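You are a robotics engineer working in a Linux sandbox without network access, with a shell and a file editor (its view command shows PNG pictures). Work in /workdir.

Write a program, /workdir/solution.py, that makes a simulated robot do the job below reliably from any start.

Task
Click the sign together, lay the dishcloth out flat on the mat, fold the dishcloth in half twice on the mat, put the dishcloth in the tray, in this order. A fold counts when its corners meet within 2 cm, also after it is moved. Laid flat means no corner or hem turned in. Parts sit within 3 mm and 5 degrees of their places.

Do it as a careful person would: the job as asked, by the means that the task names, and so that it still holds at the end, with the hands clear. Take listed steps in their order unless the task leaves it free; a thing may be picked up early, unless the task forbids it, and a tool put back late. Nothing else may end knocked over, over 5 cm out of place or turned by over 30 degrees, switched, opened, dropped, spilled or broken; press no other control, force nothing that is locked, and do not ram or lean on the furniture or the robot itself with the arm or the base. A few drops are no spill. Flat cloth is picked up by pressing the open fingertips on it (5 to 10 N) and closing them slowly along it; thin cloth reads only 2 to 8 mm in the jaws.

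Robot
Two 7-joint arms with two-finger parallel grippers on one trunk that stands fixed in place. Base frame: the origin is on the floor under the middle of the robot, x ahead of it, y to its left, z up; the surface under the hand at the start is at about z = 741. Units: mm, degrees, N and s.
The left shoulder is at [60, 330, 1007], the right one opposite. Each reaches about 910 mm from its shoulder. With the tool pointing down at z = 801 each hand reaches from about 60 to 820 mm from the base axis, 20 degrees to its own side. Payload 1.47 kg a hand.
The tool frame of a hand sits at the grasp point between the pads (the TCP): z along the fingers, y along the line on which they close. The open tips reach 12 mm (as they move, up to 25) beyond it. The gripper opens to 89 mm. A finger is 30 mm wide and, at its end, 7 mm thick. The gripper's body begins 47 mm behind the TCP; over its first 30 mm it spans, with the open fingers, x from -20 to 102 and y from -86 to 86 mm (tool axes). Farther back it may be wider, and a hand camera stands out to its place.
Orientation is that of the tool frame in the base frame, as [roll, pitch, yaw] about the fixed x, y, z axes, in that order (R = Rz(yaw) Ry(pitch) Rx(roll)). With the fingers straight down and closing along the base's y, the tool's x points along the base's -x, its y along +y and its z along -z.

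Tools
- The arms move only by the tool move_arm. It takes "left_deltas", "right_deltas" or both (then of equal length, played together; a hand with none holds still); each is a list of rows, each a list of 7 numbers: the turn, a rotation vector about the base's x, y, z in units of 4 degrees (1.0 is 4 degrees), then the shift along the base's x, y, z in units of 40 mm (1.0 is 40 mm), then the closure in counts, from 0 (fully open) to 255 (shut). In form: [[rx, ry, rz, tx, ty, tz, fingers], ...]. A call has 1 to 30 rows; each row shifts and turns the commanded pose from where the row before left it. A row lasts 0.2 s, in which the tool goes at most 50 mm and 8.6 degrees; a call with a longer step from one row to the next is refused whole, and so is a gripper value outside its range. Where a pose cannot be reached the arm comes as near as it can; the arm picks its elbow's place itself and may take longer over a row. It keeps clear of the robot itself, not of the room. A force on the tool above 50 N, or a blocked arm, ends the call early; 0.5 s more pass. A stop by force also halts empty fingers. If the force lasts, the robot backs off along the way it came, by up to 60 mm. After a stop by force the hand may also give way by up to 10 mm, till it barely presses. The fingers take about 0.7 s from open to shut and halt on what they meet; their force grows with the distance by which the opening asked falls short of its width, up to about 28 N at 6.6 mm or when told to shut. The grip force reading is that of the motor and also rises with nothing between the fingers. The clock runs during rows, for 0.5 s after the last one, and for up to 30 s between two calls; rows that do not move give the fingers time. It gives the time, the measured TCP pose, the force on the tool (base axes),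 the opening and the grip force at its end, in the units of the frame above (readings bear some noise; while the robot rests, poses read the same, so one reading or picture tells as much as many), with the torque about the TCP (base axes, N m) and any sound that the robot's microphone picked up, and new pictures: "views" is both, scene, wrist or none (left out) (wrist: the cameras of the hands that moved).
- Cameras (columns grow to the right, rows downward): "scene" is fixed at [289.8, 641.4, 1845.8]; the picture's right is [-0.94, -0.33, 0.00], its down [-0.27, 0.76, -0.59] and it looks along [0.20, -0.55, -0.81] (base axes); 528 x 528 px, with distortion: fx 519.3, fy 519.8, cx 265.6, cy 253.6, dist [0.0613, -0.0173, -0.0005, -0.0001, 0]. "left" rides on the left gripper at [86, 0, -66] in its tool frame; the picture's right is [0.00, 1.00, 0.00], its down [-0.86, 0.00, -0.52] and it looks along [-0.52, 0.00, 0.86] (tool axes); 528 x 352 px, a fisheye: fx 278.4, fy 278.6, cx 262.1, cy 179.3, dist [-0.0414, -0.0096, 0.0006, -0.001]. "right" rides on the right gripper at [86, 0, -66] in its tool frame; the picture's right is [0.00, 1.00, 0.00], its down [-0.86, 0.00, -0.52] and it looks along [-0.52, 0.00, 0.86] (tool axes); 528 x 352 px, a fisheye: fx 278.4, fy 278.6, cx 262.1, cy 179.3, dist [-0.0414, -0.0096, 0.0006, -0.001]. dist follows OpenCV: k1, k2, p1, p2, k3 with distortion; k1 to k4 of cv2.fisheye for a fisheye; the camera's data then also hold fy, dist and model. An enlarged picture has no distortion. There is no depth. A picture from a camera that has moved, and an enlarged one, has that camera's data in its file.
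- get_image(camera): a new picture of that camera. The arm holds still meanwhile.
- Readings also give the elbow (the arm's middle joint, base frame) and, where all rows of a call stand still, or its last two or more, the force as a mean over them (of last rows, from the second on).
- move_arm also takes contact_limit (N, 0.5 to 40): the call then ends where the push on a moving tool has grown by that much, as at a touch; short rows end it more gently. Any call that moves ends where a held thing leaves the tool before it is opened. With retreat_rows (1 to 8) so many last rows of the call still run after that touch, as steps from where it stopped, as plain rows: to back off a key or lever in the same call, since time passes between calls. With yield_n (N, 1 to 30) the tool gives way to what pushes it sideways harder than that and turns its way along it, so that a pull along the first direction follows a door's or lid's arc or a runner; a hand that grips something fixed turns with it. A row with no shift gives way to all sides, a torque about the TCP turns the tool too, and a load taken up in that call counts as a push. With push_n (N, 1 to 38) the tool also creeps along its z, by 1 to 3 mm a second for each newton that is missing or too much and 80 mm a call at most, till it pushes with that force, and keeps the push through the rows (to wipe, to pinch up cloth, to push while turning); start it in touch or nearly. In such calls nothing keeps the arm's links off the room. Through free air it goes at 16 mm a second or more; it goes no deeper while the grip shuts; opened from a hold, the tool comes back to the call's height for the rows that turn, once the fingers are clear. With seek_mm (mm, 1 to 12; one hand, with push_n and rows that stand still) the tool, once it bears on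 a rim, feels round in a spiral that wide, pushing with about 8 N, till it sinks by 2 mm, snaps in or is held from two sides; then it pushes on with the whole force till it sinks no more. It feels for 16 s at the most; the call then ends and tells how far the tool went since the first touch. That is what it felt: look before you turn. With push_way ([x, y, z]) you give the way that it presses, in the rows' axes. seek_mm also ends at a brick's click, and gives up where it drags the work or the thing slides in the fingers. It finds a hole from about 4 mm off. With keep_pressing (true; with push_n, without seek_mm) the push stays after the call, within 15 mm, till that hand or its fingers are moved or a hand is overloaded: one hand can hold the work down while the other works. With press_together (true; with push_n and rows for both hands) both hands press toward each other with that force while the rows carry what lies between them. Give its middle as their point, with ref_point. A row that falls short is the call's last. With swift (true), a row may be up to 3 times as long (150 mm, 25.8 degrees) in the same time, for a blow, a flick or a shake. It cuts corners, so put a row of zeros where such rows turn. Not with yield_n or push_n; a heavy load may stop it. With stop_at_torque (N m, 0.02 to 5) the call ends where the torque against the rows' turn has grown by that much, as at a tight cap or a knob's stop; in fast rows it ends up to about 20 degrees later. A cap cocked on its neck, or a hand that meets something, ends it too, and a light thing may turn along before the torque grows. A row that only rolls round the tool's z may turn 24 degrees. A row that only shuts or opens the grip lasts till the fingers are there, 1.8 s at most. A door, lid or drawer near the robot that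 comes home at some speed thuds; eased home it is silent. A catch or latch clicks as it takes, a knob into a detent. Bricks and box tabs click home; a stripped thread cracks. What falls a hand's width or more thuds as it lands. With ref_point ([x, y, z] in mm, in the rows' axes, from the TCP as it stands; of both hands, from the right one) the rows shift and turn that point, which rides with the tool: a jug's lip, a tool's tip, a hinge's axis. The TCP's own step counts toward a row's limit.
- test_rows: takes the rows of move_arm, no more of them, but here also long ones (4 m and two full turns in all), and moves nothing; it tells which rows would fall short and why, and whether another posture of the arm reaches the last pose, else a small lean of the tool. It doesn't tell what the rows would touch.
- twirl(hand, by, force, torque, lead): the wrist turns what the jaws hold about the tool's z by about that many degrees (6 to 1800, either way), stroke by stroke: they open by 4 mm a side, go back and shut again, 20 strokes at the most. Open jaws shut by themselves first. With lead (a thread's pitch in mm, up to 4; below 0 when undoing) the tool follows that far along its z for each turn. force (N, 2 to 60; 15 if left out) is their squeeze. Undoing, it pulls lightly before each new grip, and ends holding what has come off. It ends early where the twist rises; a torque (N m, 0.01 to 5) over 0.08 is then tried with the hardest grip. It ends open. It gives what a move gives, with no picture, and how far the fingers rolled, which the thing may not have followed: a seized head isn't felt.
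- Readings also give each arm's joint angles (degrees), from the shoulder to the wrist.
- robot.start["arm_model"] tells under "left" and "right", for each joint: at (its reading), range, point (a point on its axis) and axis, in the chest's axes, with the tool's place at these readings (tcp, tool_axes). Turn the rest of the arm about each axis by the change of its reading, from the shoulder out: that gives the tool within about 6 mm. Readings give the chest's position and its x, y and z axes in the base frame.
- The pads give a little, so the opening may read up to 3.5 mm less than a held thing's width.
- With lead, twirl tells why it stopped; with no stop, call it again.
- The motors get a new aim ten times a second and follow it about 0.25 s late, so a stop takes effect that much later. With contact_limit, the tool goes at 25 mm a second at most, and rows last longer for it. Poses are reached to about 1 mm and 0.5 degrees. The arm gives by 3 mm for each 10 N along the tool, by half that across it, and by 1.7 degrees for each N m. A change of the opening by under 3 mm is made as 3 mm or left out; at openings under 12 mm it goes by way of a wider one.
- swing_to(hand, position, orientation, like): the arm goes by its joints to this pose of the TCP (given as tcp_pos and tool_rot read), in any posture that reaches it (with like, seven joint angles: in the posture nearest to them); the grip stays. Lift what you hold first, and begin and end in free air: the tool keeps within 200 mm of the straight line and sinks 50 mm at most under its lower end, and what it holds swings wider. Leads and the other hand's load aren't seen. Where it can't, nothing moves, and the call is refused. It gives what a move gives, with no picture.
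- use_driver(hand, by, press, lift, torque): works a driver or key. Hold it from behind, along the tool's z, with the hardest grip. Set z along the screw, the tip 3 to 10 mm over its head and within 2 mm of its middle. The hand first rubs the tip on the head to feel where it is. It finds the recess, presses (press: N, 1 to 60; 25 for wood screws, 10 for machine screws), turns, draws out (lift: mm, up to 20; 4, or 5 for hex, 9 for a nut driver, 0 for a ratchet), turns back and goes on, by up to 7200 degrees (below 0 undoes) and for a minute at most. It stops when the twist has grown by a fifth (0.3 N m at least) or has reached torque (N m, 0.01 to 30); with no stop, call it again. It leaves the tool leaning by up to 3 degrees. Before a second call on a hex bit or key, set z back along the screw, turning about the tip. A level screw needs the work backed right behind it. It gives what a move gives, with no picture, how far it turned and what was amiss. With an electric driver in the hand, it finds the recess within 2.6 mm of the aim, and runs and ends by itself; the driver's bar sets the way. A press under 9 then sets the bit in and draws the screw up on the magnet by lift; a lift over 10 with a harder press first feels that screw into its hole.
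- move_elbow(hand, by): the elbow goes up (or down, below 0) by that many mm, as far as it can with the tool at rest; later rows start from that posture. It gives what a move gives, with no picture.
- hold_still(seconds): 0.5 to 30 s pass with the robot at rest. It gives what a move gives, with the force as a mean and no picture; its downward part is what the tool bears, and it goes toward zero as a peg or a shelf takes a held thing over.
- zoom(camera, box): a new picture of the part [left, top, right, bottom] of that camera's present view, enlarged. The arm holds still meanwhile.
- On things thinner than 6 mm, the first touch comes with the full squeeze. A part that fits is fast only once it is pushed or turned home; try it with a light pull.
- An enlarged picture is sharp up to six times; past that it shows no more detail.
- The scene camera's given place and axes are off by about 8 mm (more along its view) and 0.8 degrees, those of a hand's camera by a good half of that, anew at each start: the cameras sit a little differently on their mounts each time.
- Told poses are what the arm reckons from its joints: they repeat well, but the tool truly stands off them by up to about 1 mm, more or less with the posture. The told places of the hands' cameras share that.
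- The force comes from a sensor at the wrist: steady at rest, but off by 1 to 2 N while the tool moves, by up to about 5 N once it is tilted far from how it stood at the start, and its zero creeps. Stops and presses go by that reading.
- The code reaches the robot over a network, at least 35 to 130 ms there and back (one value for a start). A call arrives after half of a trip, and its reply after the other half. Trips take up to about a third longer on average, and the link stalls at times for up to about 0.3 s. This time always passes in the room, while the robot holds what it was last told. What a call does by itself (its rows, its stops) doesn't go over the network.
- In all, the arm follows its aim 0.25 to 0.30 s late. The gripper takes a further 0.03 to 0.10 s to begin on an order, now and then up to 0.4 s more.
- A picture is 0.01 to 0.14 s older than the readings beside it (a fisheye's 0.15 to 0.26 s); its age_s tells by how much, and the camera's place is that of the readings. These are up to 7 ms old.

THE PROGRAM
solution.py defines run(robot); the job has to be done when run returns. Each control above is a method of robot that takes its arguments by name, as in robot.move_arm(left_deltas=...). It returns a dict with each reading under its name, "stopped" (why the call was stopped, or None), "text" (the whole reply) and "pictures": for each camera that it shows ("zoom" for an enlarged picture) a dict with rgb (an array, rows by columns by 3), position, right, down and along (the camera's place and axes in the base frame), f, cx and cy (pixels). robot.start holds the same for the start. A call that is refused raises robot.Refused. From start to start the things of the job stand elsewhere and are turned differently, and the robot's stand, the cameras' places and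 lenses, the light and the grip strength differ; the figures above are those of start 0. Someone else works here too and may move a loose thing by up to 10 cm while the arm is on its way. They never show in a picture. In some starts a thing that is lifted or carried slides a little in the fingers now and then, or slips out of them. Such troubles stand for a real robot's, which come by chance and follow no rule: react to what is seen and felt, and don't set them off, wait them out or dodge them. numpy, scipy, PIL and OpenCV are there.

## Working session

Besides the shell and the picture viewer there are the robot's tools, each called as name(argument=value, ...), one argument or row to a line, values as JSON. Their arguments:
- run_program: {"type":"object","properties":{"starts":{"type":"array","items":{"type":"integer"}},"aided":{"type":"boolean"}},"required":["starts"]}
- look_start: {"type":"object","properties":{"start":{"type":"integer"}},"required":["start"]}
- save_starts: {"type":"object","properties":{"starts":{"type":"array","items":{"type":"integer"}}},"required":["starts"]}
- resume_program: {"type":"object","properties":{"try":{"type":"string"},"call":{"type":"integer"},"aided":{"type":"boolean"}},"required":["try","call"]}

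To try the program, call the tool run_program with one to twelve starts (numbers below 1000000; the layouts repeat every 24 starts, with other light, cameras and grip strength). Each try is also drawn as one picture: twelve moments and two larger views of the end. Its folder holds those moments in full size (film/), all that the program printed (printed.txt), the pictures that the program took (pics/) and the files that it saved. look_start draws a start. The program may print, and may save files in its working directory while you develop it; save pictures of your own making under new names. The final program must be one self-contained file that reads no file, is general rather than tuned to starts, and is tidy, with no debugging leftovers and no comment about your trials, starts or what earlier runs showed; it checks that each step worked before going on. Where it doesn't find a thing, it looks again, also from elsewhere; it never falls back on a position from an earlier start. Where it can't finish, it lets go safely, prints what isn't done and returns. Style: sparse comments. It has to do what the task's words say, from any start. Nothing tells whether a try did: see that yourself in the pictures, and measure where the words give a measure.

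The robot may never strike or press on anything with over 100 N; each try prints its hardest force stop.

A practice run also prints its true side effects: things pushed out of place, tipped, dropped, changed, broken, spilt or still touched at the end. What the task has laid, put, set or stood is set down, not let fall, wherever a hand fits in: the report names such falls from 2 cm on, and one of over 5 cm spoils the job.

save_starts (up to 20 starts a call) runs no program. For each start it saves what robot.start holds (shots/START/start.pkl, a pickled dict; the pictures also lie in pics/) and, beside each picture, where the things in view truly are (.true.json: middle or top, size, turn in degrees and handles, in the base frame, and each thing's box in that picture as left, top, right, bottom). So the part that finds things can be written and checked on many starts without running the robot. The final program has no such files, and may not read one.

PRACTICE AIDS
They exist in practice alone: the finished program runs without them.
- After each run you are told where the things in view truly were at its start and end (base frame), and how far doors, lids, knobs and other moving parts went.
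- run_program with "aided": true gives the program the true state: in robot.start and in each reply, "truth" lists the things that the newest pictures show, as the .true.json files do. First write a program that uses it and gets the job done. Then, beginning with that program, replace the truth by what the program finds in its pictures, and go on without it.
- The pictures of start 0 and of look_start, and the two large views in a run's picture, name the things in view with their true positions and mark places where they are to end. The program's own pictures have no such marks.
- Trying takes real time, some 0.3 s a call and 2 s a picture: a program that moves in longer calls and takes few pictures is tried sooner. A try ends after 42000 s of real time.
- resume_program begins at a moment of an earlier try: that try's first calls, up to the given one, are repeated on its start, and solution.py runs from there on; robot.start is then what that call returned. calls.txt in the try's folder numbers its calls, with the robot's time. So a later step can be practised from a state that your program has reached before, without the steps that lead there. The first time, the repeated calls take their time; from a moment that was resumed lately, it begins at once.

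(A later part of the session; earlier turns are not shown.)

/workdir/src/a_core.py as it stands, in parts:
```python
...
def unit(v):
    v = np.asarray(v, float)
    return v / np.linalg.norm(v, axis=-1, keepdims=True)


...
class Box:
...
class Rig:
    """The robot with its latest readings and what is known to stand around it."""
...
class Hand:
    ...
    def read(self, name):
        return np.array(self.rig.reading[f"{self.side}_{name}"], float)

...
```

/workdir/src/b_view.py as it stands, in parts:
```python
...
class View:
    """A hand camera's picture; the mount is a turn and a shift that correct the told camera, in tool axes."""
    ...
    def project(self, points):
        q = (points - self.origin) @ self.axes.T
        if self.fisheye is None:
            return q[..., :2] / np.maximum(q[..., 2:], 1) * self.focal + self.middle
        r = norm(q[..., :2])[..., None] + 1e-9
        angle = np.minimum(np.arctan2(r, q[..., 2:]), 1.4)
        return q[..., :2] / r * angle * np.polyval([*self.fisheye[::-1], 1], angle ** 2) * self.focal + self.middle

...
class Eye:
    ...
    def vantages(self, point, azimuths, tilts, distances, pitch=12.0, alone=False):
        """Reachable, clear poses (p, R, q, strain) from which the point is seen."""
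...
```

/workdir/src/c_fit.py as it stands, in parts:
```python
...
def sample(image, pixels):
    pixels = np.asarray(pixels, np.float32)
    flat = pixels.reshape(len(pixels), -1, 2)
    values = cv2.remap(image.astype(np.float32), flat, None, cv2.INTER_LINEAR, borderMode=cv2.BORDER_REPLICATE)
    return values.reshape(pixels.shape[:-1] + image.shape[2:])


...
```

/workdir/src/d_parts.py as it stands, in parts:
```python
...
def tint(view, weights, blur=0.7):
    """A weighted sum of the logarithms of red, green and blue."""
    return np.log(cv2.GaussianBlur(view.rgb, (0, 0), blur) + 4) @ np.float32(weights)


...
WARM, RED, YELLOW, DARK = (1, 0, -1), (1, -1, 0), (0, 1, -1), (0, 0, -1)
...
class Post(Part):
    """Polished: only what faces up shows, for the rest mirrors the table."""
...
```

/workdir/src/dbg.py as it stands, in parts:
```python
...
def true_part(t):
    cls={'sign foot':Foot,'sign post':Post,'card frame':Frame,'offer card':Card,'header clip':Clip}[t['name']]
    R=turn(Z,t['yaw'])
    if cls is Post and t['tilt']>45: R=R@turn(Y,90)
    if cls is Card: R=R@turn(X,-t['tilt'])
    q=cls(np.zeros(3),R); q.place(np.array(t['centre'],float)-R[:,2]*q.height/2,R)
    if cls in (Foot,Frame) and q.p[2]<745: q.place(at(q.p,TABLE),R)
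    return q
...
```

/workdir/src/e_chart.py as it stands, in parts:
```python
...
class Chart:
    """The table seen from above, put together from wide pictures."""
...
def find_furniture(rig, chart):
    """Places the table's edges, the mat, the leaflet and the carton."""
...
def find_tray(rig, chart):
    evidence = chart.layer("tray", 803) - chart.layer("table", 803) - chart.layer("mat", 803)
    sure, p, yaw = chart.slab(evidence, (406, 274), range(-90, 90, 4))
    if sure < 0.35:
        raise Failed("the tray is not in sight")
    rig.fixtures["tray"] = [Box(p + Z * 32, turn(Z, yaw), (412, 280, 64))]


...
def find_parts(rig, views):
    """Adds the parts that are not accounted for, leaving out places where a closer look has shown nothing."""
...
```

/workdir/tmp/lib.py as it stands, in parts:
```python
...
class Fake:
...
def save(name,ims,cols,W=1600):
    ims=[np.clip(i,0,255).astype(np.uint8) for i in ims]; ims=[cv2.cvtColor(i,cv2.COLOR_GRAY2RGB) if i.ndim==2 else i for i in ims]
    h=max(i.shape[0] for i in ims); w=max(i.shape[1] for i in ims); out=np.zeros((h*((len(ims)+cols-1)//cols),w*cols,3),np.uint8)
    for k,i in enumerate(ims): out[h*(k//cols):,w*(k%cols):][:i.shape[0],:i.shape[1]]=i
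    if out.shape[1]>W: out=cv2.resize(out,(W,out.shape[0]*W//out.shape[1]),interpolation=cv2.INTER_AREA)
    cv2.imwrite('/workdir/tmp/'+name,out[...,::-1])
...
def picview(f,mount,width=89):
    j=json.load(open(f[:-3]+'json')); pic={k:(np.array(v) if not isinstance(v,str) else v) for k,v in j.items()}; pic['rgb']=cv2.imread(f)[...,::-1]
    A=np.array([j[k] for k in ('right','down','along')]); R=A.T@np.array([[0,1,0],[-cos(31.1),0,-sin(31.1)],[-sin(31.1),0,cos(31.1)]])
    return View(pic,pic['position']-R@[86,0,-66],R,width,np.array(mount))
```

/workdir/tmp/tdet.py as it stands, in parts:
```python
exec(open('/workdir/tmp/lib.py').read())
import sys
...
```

run_program(
  starts=[48,25,26,51,28,53,30,55,32,33,58,35],
  aided=true,
)

```text
start 48: the program ran to its end; ended at 207 s after 138 calls; force stops 0; side effects: none; picture: runs/060_start48/film.png
truly, at the start (base frame, mm): card frame middle [678.0, -317.0, 769.0], turned -164.0 degrees; offer card middle [693.0, 149.0, 778.0], turned -87.0 degrees; header clip middle [689.0, 272.0, 755.0], turned 82.0 degrees; sign post middle [685.0, -209.0, 749.0], turned 176.0 degrees; sign post middle [670.0, -111.0, 749.0], turned 98.0 degrees; dishcloth middle [458.0, 253.0, 739.0], its own corners [[316.0, 462.0, 741.0], [273.0, 199.0, 674.0], [592.0, 52.0, 742.0], [691.0, 315.0, 741.0]], 100% lying open; mat top [490.0, -100.0, 741.0], turned -90.0 degrees; show tray top [545.0, -543.0, 744.0], turned -80.0 degrees; tray middle [545.0, -543.0, 771.0], turned -80.0 degrees; card block middle [691.0, 149.0, 750.0], turned -87.0 degrees; sign foot middle [715.0, 0.0, 752.0], turned -90.0 degrees
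truly, at the end (base frame, mm): card frame middle [678.0, -317.0, 769.0], turned -164.0 degrees; offer card middle [693.0, 149.0, 778.0], turned -87.0 degrees; header clip middle [689.0, 272.0, 755.0], turned 82.0 degrees; sign post middle [685.0, -209.0, 749.0], turned 176.0 degrees; sign post middle [670.0, -111.0, 749.0], turned 98.0 degrees; dishcloth middle [458.0, 253.0, 739.0], its own corners [[316.0, 462.0, 741.0], [273.0, 199.0, 674.0], [592.0, 52.0, 742.0], [691.0, 315.0, 741.0]], 100% lying open; mat top [490.0, -100.0, 741.0], turned -90.0 degrees; show tray top [545.0, -543.0, 744.0], turned -80.0 degrees; card block middle [691.0, 149.0, 750.0], turned -87.0 degrees; tray middle [545.0, -543.0, 771.0], turned -80.0 degrees; sign foot middle [715.0, 0.0, 752.0], turned -90.0 degrees; leaflet middle [909.0, 17.0, 873.0], turned -90.0 degrees
 rec #105 post True [0.53] [ 706. -214.  776.]
RESULT foot 1.2/0.1 | card 0.6/1.0 | clip 0.9/0.1 | frame 1.1/0.3 | post 2.3/0.3 | post 33.9/90.0 !! missing 0 doubted [] mat [-2.  2.  0.] 0.0 calls 105

start 25: the program ran to its end; ended at 264 s after 178 calls; force stops 0; side effects: none; picture: runs/060_start25/film.png
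truly, at the start (base frame, mm): card frame middle [697.0, -111.0, 769.0], turned 155.0 degrees; offer card middle [720.0, 269.0, 778.0], turned -76.0 degrees; header clip middle [720.0, 394.0, 755.0], turned -136.0 degrees; sign post middle [685.0, 221.0, 750.0], turned -93.0 degrees; sign post middle [765.0, 160.0, 749.0], turned -97.0 degrees; dishcloth middle [477.0, 346.0, 741.0], its own corners [[274.0, 496.0, 736.0], [271.0, 214.0, 738.0], [672.0, 204.0, 741.0], [676.0, 479.0, 741.0]], 100% lying open; mat top [490.0, 0.0, 741.0], turned -90.0 degrees; show tray top [533.0, -393.0, 744.0], turned -91.0 degrees; tray middle [533.0, -393.0, 771.0], turned -91.0 degrees; card block middle [718.0, 269.0, 750.0], turned -76.0 degrees
truly, at the end (base frame, mm): card frame middle [697.0, -111.0, 769.0], turned 155.0 degrees; offer card middle [720.0, 269.0, 778.0], turned -76.0 degrees; header clip middle [720.0, 394.0, 755.0], turned -136.0 degrees; sign post middle [685.0, 221.0, 750.0], turned -93.0 degrees; sign post middle [765.0, 160.0, 749.0], turned -97.0 degrees; dishcloth middle [477.0, 346.0, 741.0], its own corners [[274.0, 496.0, 736.0], [271.0, 214.0, 738.0], [672.0, 204.0, 741.0], [676.0, 479.0, 741.0]], 100% lying open; mat top [490.0, 0.0, 741.0], turned -90.0 degrees; show tray top [533.0, -393.0, 744.0], turned -91.0 degrees; card block middle [718.0, 269.0, 750.0], turned -76.0 degrees; sign foot middle [715.0, 100.0, 752.0], turned -90.0 degrees; leaflet middle [898.0, 121.0, 873.0], turned -92.0 degrees; tray middle [533.0, -393.0, 771.0], turned -91.0 degrees
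 rec #99 post False [0.25] [770. 170. 749.]
 rec #103 post False [0.32] [770. 170. 749.]
 rec #107 post False [0.16] [770. 170. 749.]
 rec #113 post False [0.38] [348. -12. 776.]
 rec #117 post False [0.29] [348. -12. 776.]
 rec #121 post False [0.26] [348. -12. 776.]
 rec #127 post False [0.19] [750. 146. 776.]
 rec #131 post False [0.22] [750. 146. 776.]
 rec #135 post False [0.17] [750. 146. 776.]
 rec #139 post True [0.47] [710. 221. 775.]
 rec #143 post True [0.62] [689. 220. 776.]
RESULT foot 0.1/0.1 | card 1.5/0.8 | clip 0.5/0.2 | frame 0.5/0.0 | post 35.8/90.0 !! | post 25.8/90.0 !! missing 0 doubted [('post', array([770., 170., 749.])), ('post', array([348., -12., 776.])), ('post', array([750., 146., 776.]))] mat [0. 2. 0.] 0.0 calls 143

start 26: the program ran to its end; ended at 252 s after 160 calls; force stops 0; side effects: none; picture: runs/060_start26/film.png
truly, at the start (base frame, mm): card frame middle [746.0, -218.0, 768.0], turned 42.0 degrees; offer card middle [724.0, 163.0, 778.0], turned -62.0 degrees; header clip middle [749.0, 254.0, 755.0], turned -138.0 degrees; sign post middle [667.0, -189.0, 749.0], turned -68.0 degrees; dishcloth middle [449.0, 237.0, 739.0], its own corners [[273.0, 397.0, 711.0], [276.0, 119.0, 690.0], [634.0, 90.0, 742.0], [655.0, 361.0, 741.0]], 95% lying open; mat top [490.0, -100.0, 741.0], turned -90.0 degrees; show tray top [610.0, -449.0, 744.0], turned -94.0 degrees; card block middle [723.0, 162.0, 750.0], turned -62.0 degrees; tray middle [610.0, -449.0, 771.0], turned -94.0 degrees; sign foot middle [715.0, 0.0, 752.0], turned -90.0 degrees
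truly, at the end (base frame, mm): card frame middle [746.0, -218.0, 768.0], turned 42.0 degrees; offer card middle [724.0, 163.0, 778.0], turned -62.0 degrees; header clip middle [749.0, 254.0, 755.0], turned -138.0 degrees; sign post middle [621.0, 190.0, 749.0], turned 124.0 degrees; sign post middle [667.0, -189.0, 749.0], turned -68.0 degrees; dishcloth middle [449.0, 237.0, 739.0], its own corners [[273.0, 397.0, 711.0], [276.0, 119.0, 690.0], [634.0, 90.0, 742.0], [655.0, 361.0, 741.0]], 95% lying open; mat top [490.0, -100.0, 741.0], turned -90.0 degrees; show tray top [610.0, -449.0, 744.0], turned -94.0 degrees; card block middle [723.0, 162.0, 750.0], turned -62.0 degrees; sign foot middle [715.0, 0.0, 752.0], turned -90.0 degrees; leaflet middle [909.0, 0.0, 873.0], turned -90.0 degrees; tray middle [610.0, -449.0, 771.0], turned -94.0 degrees
 rec #99 frame True [0.62 0.62 0.61] [ 747. -218.  768.]
 rec #103 post True [0.42 0.42 0.52 0.33] [ 666. -190.  749.]
 rec #106 post False [] [ 350. -290.  776.]
 rec #110 post False [0.13] [ 350. -290.  776.]
 rec #114 post False [0.2] [ 350. -290.  776.]
 rec #118 post False [0.25] [ 348. -246.  776.]
 rec #122 post False [0.34] [ 348. -246.  776.]
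 rec #125 post False [] [ 348. -246.  776.]
RESULT foot 0.4/0.2 | card 1.5/0.5 | clip 0.8/0.2 | frame 1.1/0.4 | post 1.2/0.4 missing 1 doubted [('post', array([ 350., -290.,  776.])), ('post', array([ 348., -246.,  776.]))] mat [0. 2. 0.] 0.0 calls 125

start 51: the program ran to its end; ended at 246 s after 143 calls; force stops 0; side effects: none; picture: runs/060_start51/film.png
truly, at the start (base frame, mm): card frame middle [620.0, -316.0, 769.0], turned -156.0 degrees; offer card middle [679.0, 106.0, 778.0], turned -88.0 degrees; header clip middle [637.0, 122.0, 755.0], turned -90.0 degrees; sign post middle [657.0, -143.0, 749.0], turned 165.0 degrees; sign post middle [663.0, -226.0, 749.0], turned -94.0 degrees; dishcloth middle [408.0, 213.0, 740.0], its own corners [[218.0, 345.0, 702.0], [217.0, 64.0, 725.0], [614.0, 87.0, 741.0], [593.0, 368.0, 741.0]], 100% lying open; mat top [440.0, -150.0, 741.0], turned -90.0 degrees; show tray top [544.0, -545.0, 744.0], turned -101.0 degrees; tray middle [544.0, -545.0, 771.0], turned -101.0 degrees
truly, at the end (base frame, mm): card frame middle [620.0, -316.0, 769.0], turned -156.0 degrees; offer card middle [679.0, 106.0, 778.0], turned -88.0 degrees; header clip middle [637.0, 122.0, 755.0], turned -90.0 degrees; sign post middle [657.0, -143.0, 749.0], turned 165.0 degrees; sign post middle [663.0, -226.0, 749.0], turned -94.0 degrees; dishcloth middle [408.0, 213.0, 740.0], its own corners [[218.0, 345.0, 702.0], [217.0, 64.0, 725.0], [614.0, 87.0, 741.0], [593.0, 368.0, 741.0]], 100% lying open; mat top [440.0, -150.0, 741.0], turned -90.0 degrees; show tray top [544.0, -545.0, 744.0], turned -101.0 degrees; card block middle [677.0, 106.0, 750.0], turned -88.0 degrees; sign foot middle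 [665.0, -50.0, 752.0], turned -90.0 degrees; leaflet middle [838.0, -18.0, 873.0], turned -98.0 degrees; tray middle [544.0, -545.0, 771.0], turned -101.0 degrees
 rec #106 post True [0.28 0.52 0.43 0.38] [ 656. -144.  749.]
 rec #110 post True [0.45] [ 666. -238.  775.]
RESULT foot 1.3/0.4 | card 3.0/0.2 | clip 1.0/0.5 | frame 1.1/0.3 | post 1.3/0.1 | post 29.2/90.0 !! missing 0 doubted [] mat [0. 4. 0.] 0.0 calls 110

start 28: the program ran to its end; ended at 265 s after 143 calls; force stops 0; side effects: none; picture: runs/060_start28/film.png
truly, at the start (base frame, mm): card frame middle [619.0, -209.0, 769.0], turned 18.0 degrees; offer card middle [644.0, 78.0, 778.0], turned -92.0 degrees; header clip middle [706.0, 148.0, 755.0], turned 96.0 degrees; sign post middle [659.0, -328.0, 749.0], turned 115.0 degrees; sign post middle [742.0, -320.0, 749.0], turned -153.0 degrees; dishcloth middle [402.0, 270.0, 739.0], its own corners [[249.0, 472.0, 741.0], [223.0, 204.0, 671.0], [547.0, 77.0, 742.0], [631.0, 345.0, 741.0]], 100% lying open; mat top [440.0, -150.0, 741.0], turned -90.0 degrees; show tray top [490.0, -585.0, 744.0], turned -92.0 degrees; card block middle [642.0, 78.0, 750.0], turned -92.0 degrees; sign foot middle [665.0, -50.0, 752.0], turned -90.0 degrees
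truly, at the end (base frame, mm): card frame middle [619.0, -209.0, 769.0], turned 18.0 degrees; offer card middle [644.0, 78.0, 778.0], turned -92.0 degrees; header clip middle [706.0, 148.0, 755.0], turned 96.0 degrees; sign post middle [659.0, -328.0, 749.0], turned 115.0 degrees; sign post middle [742.0, -320.0, 749.0], turned -153.0 degrees; dishcloth middle [402.0, 270.0, 739.0], its own corners [[249.0, 472.0, 741.0], [223.0, 204.0, 671.0], [547.0, 77.0, 742.0], [631.0, 345.0, 741.0]], 100% lying open; mat top [440.0, -150.0, 741.0], turned -90.0 degrees; show tray top [490.0, -585.0, 744.0], turned -92.0 degrees; card block middle [642.0, 78.0, 750.0], turned -92.0 degrees; leaflet middle [859.0, 28.0, 873.0], turned -92.0 degrees; sign foot middle [665.0, -50.0, 752.0], turned -90.0 degrees; tray middle [490.0, -585.0, 771.0], turned -92.0 degrees
 rec #98 post False [0.35] [ 658. -322.  749.]
 rec #102 post False [0.19] [ 658. -322.  749.]
 rec #106 post False [0.17] [ 658. -322.  749.]
RESULT foot 0.4/0.1 | card 1.7/0.2 | clip 0.9/0.4 | frame 0.2/0.1 | post 34.7/90.0 !! | post 0.4/0.7 missing 0 doubted [('post', array([ 658., -322.,  749.]))] mat [0. 2. 0.] 0.0 calls 110

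start 53: the program ran to its end; ended at 262 s after 147 calls; force stops 0; side effects: none; picture: runs/060_start53/film.png
truly, at the start (base frame, mm): card frame middle [683.0, -55.0, 768.0], turned -178.0 degrees; offer card middle [697.0, 162.0, 778.0], turned -103.0 degrees; header clip middle [634.0, 251.0, 755.0], turned 95.0 degrees; sign post middle [738.0, -223.0, 749.0], turned 125.0 degrees; sign post middle [677.0, -166.0, 749.0], turned -86.0 degrees; dishcloth middle [400.0, 307.0, 739.0], its own corners [[221.0, 406.0, 675.0], [227.0, 132.0, 738.0], [622.0, 213.0, 741.0], [561.0, 488.0, 741.0]], 100% lying open; mat top [440.0, -50.0, 741.0], turned -90.0 degrees; show tray top [524.0, -487.0, 744.0], turned -81.0 degrees; card block middle [696.0, 162.0, 750.0], turned -103.0 degrees; sign foot middle [665.0, 50.0, 752.0], turned -90.0 degrees
truly, at the end (base frame, mm): card frame middle [683.0, -55.0, 768.0], turned -178.0 degrees; offer card middle [697.0, 162.0, 778.0], turned -103.0 degrees; header clip middle [634.0, 251.0, 755.0], turned 95.0 degrees; sign post middle [738.0, -223.0, 749.0], turned 125.0 degrees; sign post middle [677.0, -166.0, 749.0], turned -86.0 degrees; dishcloth middle [400.0, 307.0, 739.0], its own corners [[221.0, 406.0, 675.0], [227.0, 132.0, 738.0], [622.0, 213.0, 741.0], [561.0, 488.0, 741.0]], 100% lying open; mat top [440.0, -50.0, 741.0], turned -90.0 degrees; show tray top [524.0, -487.0, 744.0], turned -81.0 degrees; card block middle [696.0, 162.0, 750.0], turned -103.0 degrees; sign foot middle [665.0, 50.0, 752.0], turned -90.0 degrees; tray middle [524.0, -487.0, 771.0], turned -81.0 degrees; leaflet middle [855.0, 56.0, 873.0], turned -92.0 degrees
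 rec #98 frame True [0.6  0.61 0.59] [684. -56. 768.]
 rec #102 post True [0.35 0.52 0.3  0.32] [ 739. -224.  749.]
 rec #106 post False [0.29 0.29 0.36 0.22] [ 678. -156.  749.]
 rec #110 post False [0.3  0.3  0.33 0.27] [ 678. -156.  749.]
 rec #114 post True [0.4  0.4  0.47 0.31] [ 677. -166.  749.]
RESULT foot 1.1/0.3 | card 1.8/0.3 | clip 0.7/0.3 | frame 1.5/0.0 | post 1.6/0.3 | post 0.2/0.1 missing 0 doubted [] mat [0. 0. 0.] 0.0 calls 114

start 30: the program did not end by itself; ended at 35 s after 23 calls; force stops 0; side effects: none; picture: runs/060_start30/film.png
truly, at the start (base frame, mm): card frame middle [730.0, -184.0, 768.0], turned 11.0 degrees; offer card middle [705.0, 273.0, 778.0], turned -88.0 degrees; header clip middle [632.0, 271.0, 755.0], turned 58.0 degrees; sign post middle [732.0, 163.0, 749.0], turned -108.0 degrees; sign post middle [698.0, 32.0, 749.0], turned -12.0 degrees; dishcloth middle [421.0, 375.0, 740.0], its own corners [[241.0, 553.0, 741.0], [213.0, 275.0, 709.0], [593.0, 205.0, 742.0], [638.0, 483.0, 741.0]], 100% lying open; mat top [440.0, 50.0, 741.0], turned -90.0 degrees; show tray top [475.0, -394.0, 744.0], turned -90.0 degrees; sign foot middle [665.0, 150.0, 752.0], turned -90.0 degrees; card block middle [703.0, 273.0, 750.0], turned -88.0 degrees; tray middle [475.0, -394.0, 771.0], turned -90.0 degrees; leaflet middle [859.0, 150.0, 873.0], turned -90.0 degrees
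truly, at the end (base frame, mm): card frame middle [730.0, -184.0, 768.0], turned 11.0 degrees; offer card middle [705.0, 273.0, 778.0], turned -88.0 degrees; header clip middle [632.0, 271.0, 755.0], turned 58.0 degrees; sign post middle [732.0, 163.0, 749.0], turned -108.0 degrees; sign post middle [698.0, 32.0, 749.0], turned -12.0 degrees; dishcloth middle [421.0, 375.0, 740.0], its own corners [[241.0, 553.0, 741.0], [213.0, 275.0, 709.0], [593.0, 205.0, 742.0], [638.0, 483.0, 741.0]], 100% lying open; mat top [440.0, 50.0, 741.0], turned -90.0 degrees; show tray top [475.0, -394.0, 744.0], turned -90.0 degrees; tray middle [475.0, -394.0, 771.0], turned -90.0 degrees

start 55: the program ran to its end; ended at 320 s after 182 calls; force stops 0; side effects: none; picture: runs/060_start55/film.png
truly, at the start (base frame, mm): card frame middle [712.0, -244.0, 768.0], turned 175.0 degrees; offer card middle [581.0, 219.0, 778.0], turned -60.0 degrees; header clip middle [592.0, 334.0, 755.0], turned -137.0 degrees; sign post middle [651.0, -147.0, 749.0], turned -98.0 degrees; sign post middle [597.0, -94.0, 749.0], turned 95.0 degrees; dishcloth middle [361.0, 337.0, 739.0], its own corners [[212.0, 542.0, 741.0], [173.0, 276.0, 679.0], [502.0, 141.0, 742.0], [592.0, 407.0, 741.0]], 100% lying open; mat top [390.0, -50.0, 741.0], turned -90.0 degrees; show tray top [499.0, -434.0, 744.0], turned -95.0 degrees; card block middle [579.0, 218.0, 750.0], turned -60.0 degrees; sign foot middle [615.0, 50.0, 752.0], turned -90.0 degrees; tray middle [499.0, -434.0, 771.0], turned -95.0 degrees
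truly, at the end (base frame, mm): card frame middle [712.0, -244.0, 768.0], turned 175.0 degrees; offer card middle [581.0, 219.0, 778.0], turned -60.0 degrees; header clip middle [592.0, 334.0, 755.0], turned -137.0 degrees; sign post middle [651.0, -147.0, 749.0], turned -98.0 degrees; sign post middle [594.0, -156.0, 749.0], turned 2.0 degrees; dishcloth middle [361.0, 337.0, 739.0], its own corners [[212.0, 542.0, 741.0], [173.0, 276.0, 679.0], [502.0, 141.0, 742.0], [592.0, 407.0, 741.0]], 100% lying open; mat top [390.0, -50.0, 741.0], turned -90.0 degrees; show tray top [499.0, -434.0, 744.0], turned -95.0 degrees; card block middle [579.0, 218.0, 750.0], turned -60.0 degrees; sign foot middle [615.0, 50.0, 752.0], turned -90.0 degrees; tray middle [499.0, -434.0, 771.0], turned -95.0 degrees; leaflet middle [812.0, 90.0, 873.0], turned -90.0 degrees
 rec #103 frame False [0.35 0.29 0.31] [830. -52. 768.]
 rec #110 frame False [0.21 0.2  0.23] [830. -52. 768.]
 rec #117 frame False [0.32 0.17 0.28] [830. -52. 768.]
 rec #121 post False [0.32 0.32 0.41 0.21] [ 652. -140.  749.]
 rec #125 post False [0.21 0.34 0.41 0.22] [ 652. -140.  749.]
 rec #133 post True [0.31 0.51 0.57 0.32] [ 651. -147.  749.]
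RESULT foot 0.6/0.2 | card 1.6/0.2 | clip 0.5/0.2 | post 0.9/90.0 !! | post 0.3/1.1 | frame 0.7/0.3 missing 0 doubted [('frame', array([830., -52., 768.]))] mat [0. 2. 0.] 0.0 calls 137

start 32: the program ran to its end; ended at 227 s after 149 calls; force stops 0; side effects: none; picture: runs/060_start32/film.png
truly, at the start (base frame, mm): card frame middle [684.0, -127.0, 768.0], turned -114.0 degrees; offer card middle [679.0, 257.0, 778.0], turned -88.0 degrees; header clip middle [702.0, 403.0, 755.0], turned 6.0 degrees; sign post middle [610.0, 261.0, 749.0], turned -27.0 degrees; sign post middle [803.0, -183.0, 749.0], turned 130.0 degrees; dishcloth middle [409.0, 314.0, 740.0], its own corners [[273.0, 526.0, 741.0], [222.0, 265.0, 677.0], [545.0, 121.0, 742.0], [633.0, 347.0, 741.0]], 97% lying open; mat top [440.0, 0.0, 741.0], turned -90.0 degrees; show tray top [522.0, -421.0, 744.0], turned -87.0 degrees; sign foot middle [665.0, 100.0, 752.0], turned -90.0 degrees; card block middle [677.0, 256.0, 750.0], turned -88.0 degrees; leaflet middle [853.0, 93.0, 873.0], turned -90.0 degrees
truly, at the end (base frame, mm): card frame middle [684.0, -127.0, 768.0], turned -114.0 degrees; offer card middle [679.0, 257.0, 778.0], turned -88.0 degrees; header clip middle [702.0, 403.0, 755.0], turned 6.0 degrees; sign post middle [610.0, 261.0, 749.0], turned -27.0 degrees; sign post middle [803.0, -183.0, 749.0], turned 130.0 degrees; dishcloth middle [409.0, 314.0, 740.0], its own corners [[273.0, 526.0, 741.0], [222.0, 265.0, 677.0], [545.0, 121.0, 742.0], [633.0, 347.0, 741.0]], 97% lying open; mat top [440.0, 0.0, 741.0], turned -90.0 degrees; show tray top [522.0, -421.0, 744.0], turned -87.0 degrees; card block middle [677.0, 256.0,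 750.0], turned -88.0 degrees; sign foot middle [665.0, 100.0, 752.0], turned -90.0 degrees; tray middle [522.0, -421.0, 771.0], turned -87.0 degrees; leaflet middle [853.0, 93.0, 873.0], turned -90.0 degrees
 rec #99 post True [0.26 0.53 0.38 0.38] [ 803. -183.  749.]
 rec #104 post False [0.32] [294. 174. 776.]
 rec #108 post False [0.18] [294. 174. 776.]
 rec #111 post False [] [294. 174. 776.]
RESULT foot 1.3/0.5 | card 2.0/0.5 | clip 1.3/0.6 | frame 1.6/0.5 | post 0.2/0.2 | post 1.5/89.8 !! missing 0 doubted [('post', array([294., 174., 776.]))] mat [0. 4. 0.] -0.5 calls 115

start 33: the program ran to its end; ended at 252 s after 141 calls; force stops 0; side effects: none; picture: runs/060_start33/film.png
truly, at the start (base frame, mm): card frame middle [617.0, -348.0, 769.0], turned 26.0 degrees; offer card middle [626.0, 85.0, 778.0], turned -78.0 degrees; header clip middle [719.0, 137.0, 755.0], turned -104.0 degrees; sign post middle [661.0, -264.0, 749.0], turned -124.0 degrees; sign post middle [740.0, -372.0, 749.0], turned -28.0 degrees; dishcloth middle [470.0, 277.0, 741.0], its own corners [[259.0, 416.0, 741.0], [270.0, 134.0, 741.0], [672.0, 145.0, 741.0], [661.0, 426.0, 741.0]], 100% lying open; mat top [440.0, -150.0, 741.0], turned -90.0 degrees; show tray top [560.0, -562.0, 744.0], turned -90.0 degrees; tray middle [560.0, -562.0, 771.0], turned -90.0 degrees
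truly, at the end (base frame, mm): card frame middle [617.0, -348.0, 769.0], turned 26.0 degrees; offer card middle [626.0, 85.0, 778.0], turned -78.0 degrees; header clip middle [719.0, 137.0, 755.0], turned -104.0 degrees; sign post middle [661.0, -264.0, 749.0], turned -124.0 degrees; sign post middle [740.0, -372.0, 749.0], turned -28.0 degrees; dishcloth middle [470.0, 277.0, 741.0], its own corners [[259.0, 416.0, 741.0], [270.0, 134.0, 741.0], [672.0, 145.0, 741.0], [661.0, 426.0, 741.0]], 100% lying open; mat top [440.0, -150.0, 741.0], turned -90.0 degrees; show tray top [560.0, -562.0, 744.0], turned -90.0 degrees; card block middle [625.0, 85.0, 750.0], turned -78.0 degrees; sign foot middle [665.0, -50.0, 752.0], turned -90.0 degrees; leaflet middle [859.0, -50.0, 873.0], turned -90.0 degrees; tray middle [560.0, -562.0, 771.0], turned -90.0 degrees
 rec #96 frame True [0.62 0.62 0.62] [ 617. -348.  768.]
 rec #100 post True [0.31 0.49 0.59 0.34] [ 662. -263.  749.]
 rec #104 post False [0.2  0.3  0.37 0.23] [ 734. -366.  749.]
 rec #108 post True [0.41 0.41 0.52 0.52] [ 739. -371.  749.]
RESULT foot 0.8/0.2 | card 2.0/0.6 | clip 1.2/0.4 | frame 0.4/0.1 | post 1.1/1.7 | post 0.9/1.7 missing 0 doubted [] mat [0. 2. 0.] 0.0 calls 108

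start 58: the program ran to its end; ended at 229 s after 135 calls; force stops 0; side effects: none; picture: runs/060_start58/film.png
truly, at the start (base frame, mm): card frame middle [700.0, -240.0, 768.0], turned -79.0 degrees; offer card middle [743.0, 162.0, 778.0], turned -100.0 degrees; header clip middle [721.0, 269.0, 755.0], turned -3.0 degrees; sign post middle [676.0, -98.0, 750.0], turned -20.0 degrees; sign post middle [767.0, -70.0, 749.0], turned 109.0 degrees; dishcloth middle [461.0, 312.0, 740.0], its own corners [[267.0, 431.0, 698.0], [274.0, 153.0, 736.0], [673.0, 198.0, 741.0], [637.0, 477.0, 741.0]], 100% lying open; mat top [490.0, -50.0, 741.0], turned -90.0 degrees; show tray top [592.0, -472.0, 744.0], turned -91.0 degrees; tray middle [592.0, -472.0, 771.0], turned -91.0 degrees
truly, at the end (base frame, mm): card frame middle [700.0, -240.0, 768.0], turned -79.0 degrees; offer card middle [743.0, 162.0, 778.0], turned -100.0 degrees; header clip middle [721.0, 269.0, 755.0], turned -3.0 degrees; sign post middle [676.0, -98.0, 750.0], turned -20.0 degrees; sign post middle [767.0, -70.0, 749.0], turned 109.0 degrees; dishcloth middle [461.0, 312.0, 740.0], its own corners [[267.0, 431.0, 698.0], [274.0, 153.0, 736.0], [673.0, 198.0, 741.0], [637.0, 477.0, 741.0]], 100% lying open; mat top [490.0, -50.0, 741.0], turned -90.0 degrees; show tray top [592.0, -472.0, 744.0], turned -91.0 degrees; card block middle [741.0, 163.0, 750.0], turned -100.0 degrees; sign foot middle [715.0, 50.0, 752.0], turned -90.0 degrees; leaflet middle [909.0, 50.0, 873.0], turned -90.0 degrees; tray middle [592.0, -472.0, 771.0], turned -91.0 degrees
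 rec #98 post True [0.26 0.53 0.37 0.37] [766. -69. 749.]
 rec #102 post True [0.48 0.48 0.52 0.4 ] [675. -97. 749.]
RESULT foot 1.2/0.4 | card 2.8/1.1 | clip 0.5/0.0 | frame 0.9/0.2 | post 1.5/0.5 | post 2.1/1.1 missing 0 doubted [] mat [-2.  4.  0.] 0.0 calls 102

start 35: the program ran to its end; ended at 305 s after 172 calls; force stops 0; side effects: none; picture: runs/060_start35/film.png
truly, at the start (base frame, mm): card frame middle [715.0, -44.0, 768.0], turned 104.0 degrees; offer card middle [625.0, 317.0, 778.0], turned -119.0 degrees; header clip middle [758.0, 407.0, 755.0], turned -20.0 degrees; sign post middle [694.0, -169.0, 749.0], turned -71.0 degrees; sign post middle [615.0, 53.0, 750.0], turned -17.0 degrees; dishcloth middle [400.0, 460.0, 739.0], its own corners [[233.0, 651.0, 740.0], [225.0, 379.0, 673.0], [556.0, 276.0, 742.0], [623.0, 549.0, 741.0]], 99% lying open; mat top [440.0, 50.0, 741.0], turned -90.0 degrees; show tray top [565.0, -367.0, 744.0], turned -94.0 degrees; tray middle [565.0, -367.0, 771.0], turned -94.0 degrees; card block middle [623.0, 318.0, 750.0], turned -119.0 degrees; sign foot middle [665.0, 150.0, 752.0], turned -90.0 degrees
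truly, at the end (base frame, mm): card frame middle [715.0, -44.0, 768.0], turned 104.0 degrees; offer card middle [625.0, 317.0, 778.0], turned -119.0 degrees; header clip middle [758.0, 407.0, 755.0], turned -20.0 degrees; sign post middle [694.0, -169.0, 749.0], turned -71.0 degrees; sign post middle [615.0, 53.0, 750.0], turned -17.0 degrees; dishcloth middle [400.0, 460.0, 739.0], its own corners [[233.0, 651.0, 740.0], [225.0, 379.0, 673.0], [556.0, 276.0, 742.0], [623.0, 549.0, 741.0]], 99% lying open; mat top [440.0, 50.0, 741.0], turned -90.0 degrees; show tray top [565.0, -367.0, 744.0], turned -94.0 degrees; card block middle [623.0, 318.0, 750.0], turned -119.0 degrees; sign foot middle [665.0, 150.0, 752.0], turned -90.0 degrees; leaflet middle [859.0, 150.0, 873.0], turned -90.0 degrees; tray middle [565.0, -367.0, 771.0], turned -94.0 degrees
 rec #101 frame True [0.65 0.65 0.65] [715. -44. 768.]
 rec #105 post True [0.4  0.4  0.52 0.52] [ 695. -168.  749.]
 rec #110 post False [0.24 0.4  0.33 0.33] [614.  56. 749.]
 rec #114 post False [0.26 0.4  0.35 0.34] [614.  56. 749.]
 rec #118 post False [0.22 0.38 0.31 0.31] [614.  56. 749.]
 rec #122 post False [0.24 0.39 0.3  0.3 ] [644.  50. 749.]
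 rec #126 post False [0.26 0.39 0.33 0.32] [644.  50. 749.]
 rec #130 post False [0.24 0.36 0.3  0.3 ] [644.  50. 749.]
 rec #134 post True [0.47] [606.  55. 775.]
RESULT foot 0.2/0.2 | card 3.4/0.1 | clip 2.5/0.3 | frame 0.2/0.4 | post 1.2/0.3 | post 27.3/90.0 !! missing 0 doubted [('post', array([614.,  56., 749.])), ('post', array([644.,  50., 749.]))] mat [0. 2. 0.] 0.0 calls 134
```

```bash
cd /workdir && cat runs/060_start30/printed.txt | tail; tail -3 runs/060_start30/calls.txt; ls runs/060_start30; free -m; cat >> tmp/lib.py <<'EOF'
def unpack(t):
    pic=dict(t[0]); pic['rgb']=cv2.imdecode(pic['rgb'],1); return View(pic,*t[1:])
KINDS={'foot':Foot,'post':Post,'frame':Frame,'card':Card,'clip':Clip}
def dataset(pat='runs/06[01]_start*/data.pkl'):
    for f in sorted(glob.glob(pat)):
        o=pickle.load(open(f,'rb')); rig=Rig(Fake(0)); st=o['state']; rig.mat,rig.low,rig.high=st['mat'],st['low'],st['high']
        rig.fixtures={k:[Box(*b) for b in v] for k,v in st['fixtures'].items()}
        rig.parts=[KINDS[n](*pose) for n,pose in st['parts'] if n!='post']+[true_part(t) for t in o['truth'].get('sign post',[])]
        yield int(f.split('start')[1].split('/')[0]),rig,o
EOF
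rm -f tmp/a.png; python3 - <<'EOF'
exec(open('/workdir/tmp/lib.py').read())
ims=[]
for n,rig,o in dataset():
    D=[d for d in o['data'] if d[0]=='post']
    for d in D[::3]:
        v=unpack(d[3]); q=Post(*d[1]); c=v.project(q.centre).astype(int); c=np.clip(c,130,398)
        cr=lambda i:i[c[1]-130:c[1]+130,c[0]-130:c[0]+130]
        t=tint(v,WARM,1); a=cr(255*(v.rgb/255)**.7).astype(np.uint8).copy(); cv2.putText(a,str(n),(3,20),0,.7,(255,0,255),2)
        ims+= [a,cr((t-np.median(cr(t)))*350+100)]
save('a.png',ims,10,2000)
EOF
```

```text
21 33.1 s swing_to
22 34.6 s hold_still
23 34.7 s get_image
calls.txt
film
film.png
pics
printed.txt
solution.py
               total        used        free      shared  buff/cache   available
Mem:            3984         352        3623          13         230        3631
Swap:              0           0           0
```

View /workdir/tmp/a.png

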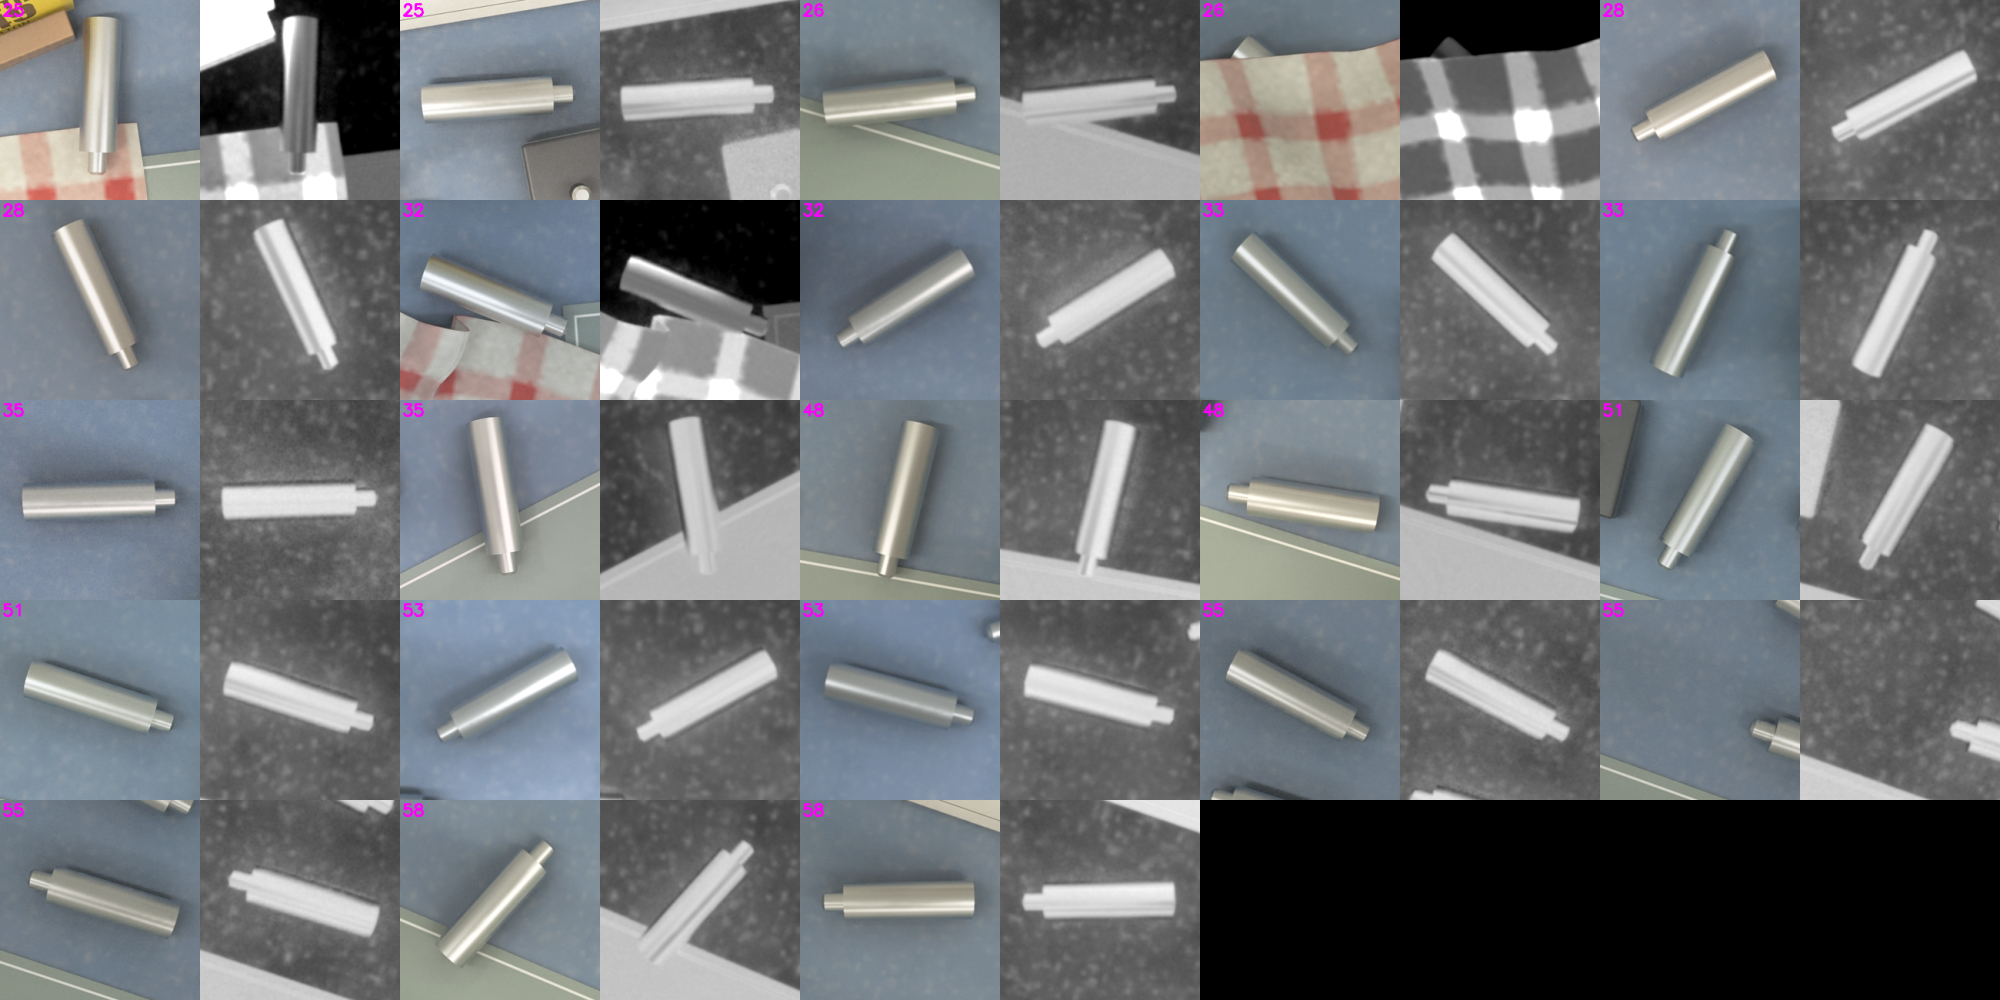

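```bash
cd /workdir && python3 - <<'EOF'
exec(open('/workdir/tmp/lib.py').read())
def model(q,across,hh,peg):
    up=q.R[2]; side=unit(np.cross(up,Z))
    arc=[s*side*a+up*h for a,h in ((across,hh),(6.0,6.7),(3.4,8.3)) for s in (1,-1)]
    return [np.array([k*sc+Z*z for k in arc for z in ends]) for sc,ends in ((1,(0,60)),(peg,(60,70.5)))]
W=[]
for n,rig,o in dataset():
    for d in [d for d in o['data'] if d[0]=='post']:
        v=unpack(d[3]); q=Post(*d[1])
        c=q.p+q.R[:,2]*30; side=unit(np.cross(q.R[:,2],Z)); ray=unit(v.origin-c); el=np.degrees(np.arctan2(ray@side,ray[2]))
        perp=unit(np.cross(q.R[:,2],ray)); perp*=np.sign(perp@side)
        t=np.arange(-16,16,.25); P=c+np.linspace(-15,15,9)[:,None,None]*q.R[:,2]+t[:,None]*perp
        pr=sample(tint(v,WARM),v.project(P)).mean(0); g=pr[4:]-pr[:-4]; a,b=t[2:-2][g.argmax()],t[2:-2][g.argmin()]
        W.append((round(el),a,b,b-a,round(float(g.max()),2),round(float(-g.min()),2)))
W.sort(); print(np.array(W)[::2])
EOF
```

```text
[[ -2.    -8.5    6.25  14.75   0.16   0.14]
 [ -2.    -8.25   6.5   14.75   0.14   0.13]
 [ -2.    -7.75   8.25  16.     0.16   0.2 ]
 [ -1.   -15.5   -9.5    6.     0.01   0.02]
 [ -1.    -8.25   7.25  15.5    0.2    0.18]
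 [ -1.    -8.     6.25  14.25   0.16   0.15]
 [ -1.    -7.75   6.75  14.5    0.14   0.19]
 [ -1.    -7.     8.    15.     0.17   0.16]
 [  0.   -14.5  -11.     3.5    0.02   0.02]
 [  0.    -9.75   6.25  16.     0.17   0.15]
 [  0.    -9.   -10.75  -1.75   0.15   0.06]
 [  0.    -8.75 -10.75  -2.     0.16   0.09]
 [  0.    -8.25   7.25  15.5    0.14   0.09]
 [  0.    -8.     6.75  14.75   0.16   0.15]
 [  0.    -8.     7.5   15.5    0.18   0.21]
 [  0.    -7.75   7.    14.75   0.15   0.15]
 [  0.    -7.75   7.75  15.5    0.24   0.19]
 [  0.    -7.25   7.    14.25   0.21   0.16]
 [  0.    -7.25   7.5   14.75   0.15   0.14]
 [  0.    -7.25   8.    15.25   0.17   0.16]
 [  0.    -6.5    8.75  15.25   0.01   0.01]
 [  0.    -1.5  -13.25 -11.75   0.01   0.01]
 [  0.    -1.    13.25  14.25   0.01   0.01]
 [  0.    14.5    8.75  -5.75  -0.     0.04]
 [  1.   -13.75 -10.5    3.25   0.01   0.02]
 [  1.    -8.75   7.    15.75   0.15   0.07]
 [  1.    -8.5    7.25  15.75   0.15   0.16]
 [  1.    -8.     8.25  16.25   0.19   0.2 ]
 [  1.    -7.75   8.    15.75   0.22   0.18]
 [  1.    -7.5    7.75  15.25   0.13   0.16]
 [  1.    -7.25   8.    15.25   0.17   0.13]
 [  1.    -7.     9.    16.     0.17   0.07]
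 [  1.    13.25   0.75 -12.5    0.01   0.01]
 [  2.    -8.5    7.25  15.75   0.21   0.14]
 [  2.    11.75  -4.25 -16.     0.1    0.01]]
```

```bash
cd /workdir && python3 - <<'EOF' 2>&1
exec(open('/workdir/tmp/lib.py').read())
import resource
m=lambda:print(resource.getrusage(0).ru_maxrss//1000,'MB',round(time.process_time(),1))
V=[picview(f,np.zeros(6)) for f in sorted(glob.glob('runs/060_start30/pics/0[0-9][1-9]_*t.png')+glob.glob('runs/060_start30/pics/0[1-9]0_*t.png'))]
print(len(V)); m(); rig=Rig(Fake(0)); c=Chart(V); find_furniture(rig,c); find_tray(rig,c); print(rig.mat); m(); find_parts(rig,V); print([(q.name,q.centre) for q in rig.parts]); m()
for hand in rig.hands: hand.eye.vantages(rig.parts[0].centre, np.arange(-70, 71, 35), (20, 35, 50), (250,), alone=True)
m()
EOF
cat /sys/fs/cgroup/memory.events /sys/fs/cgroup/memory.max /sys/fs/cgroup/memory.peak 2>&1; ulimit -a | grep -i mem
```

```text
6
113 MB 0.5
(array([436.,  54., 741.]), np.float64(0.0))
250 MB 3.9
[('foot', array([668. , 150. , 752.5])), ('card', array([712., 272., 778.])), ('clip', array([634.  , 270.  , 754.85])), ('frame', array([ 736.  , -178.  ,  767.75])), ('post', array([690.,  34., 749.])), ('post', array([726. , 168. , 775.5]))]
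534 MB 11.2
534 MB 11.3
cat: /sys/fs/cgroup/memory.events: No such file or directory
cat: /sys/fs/cgroup/memory.max: No such file or directory
cat: /sys/fs/cgroup/memory.peak: No such file or directory
max locked memory           (kbytes, -l) 8192
max memory size             (kbytes, -m) unlimited
virtual memory              (kbytes, -v) unlimited
```

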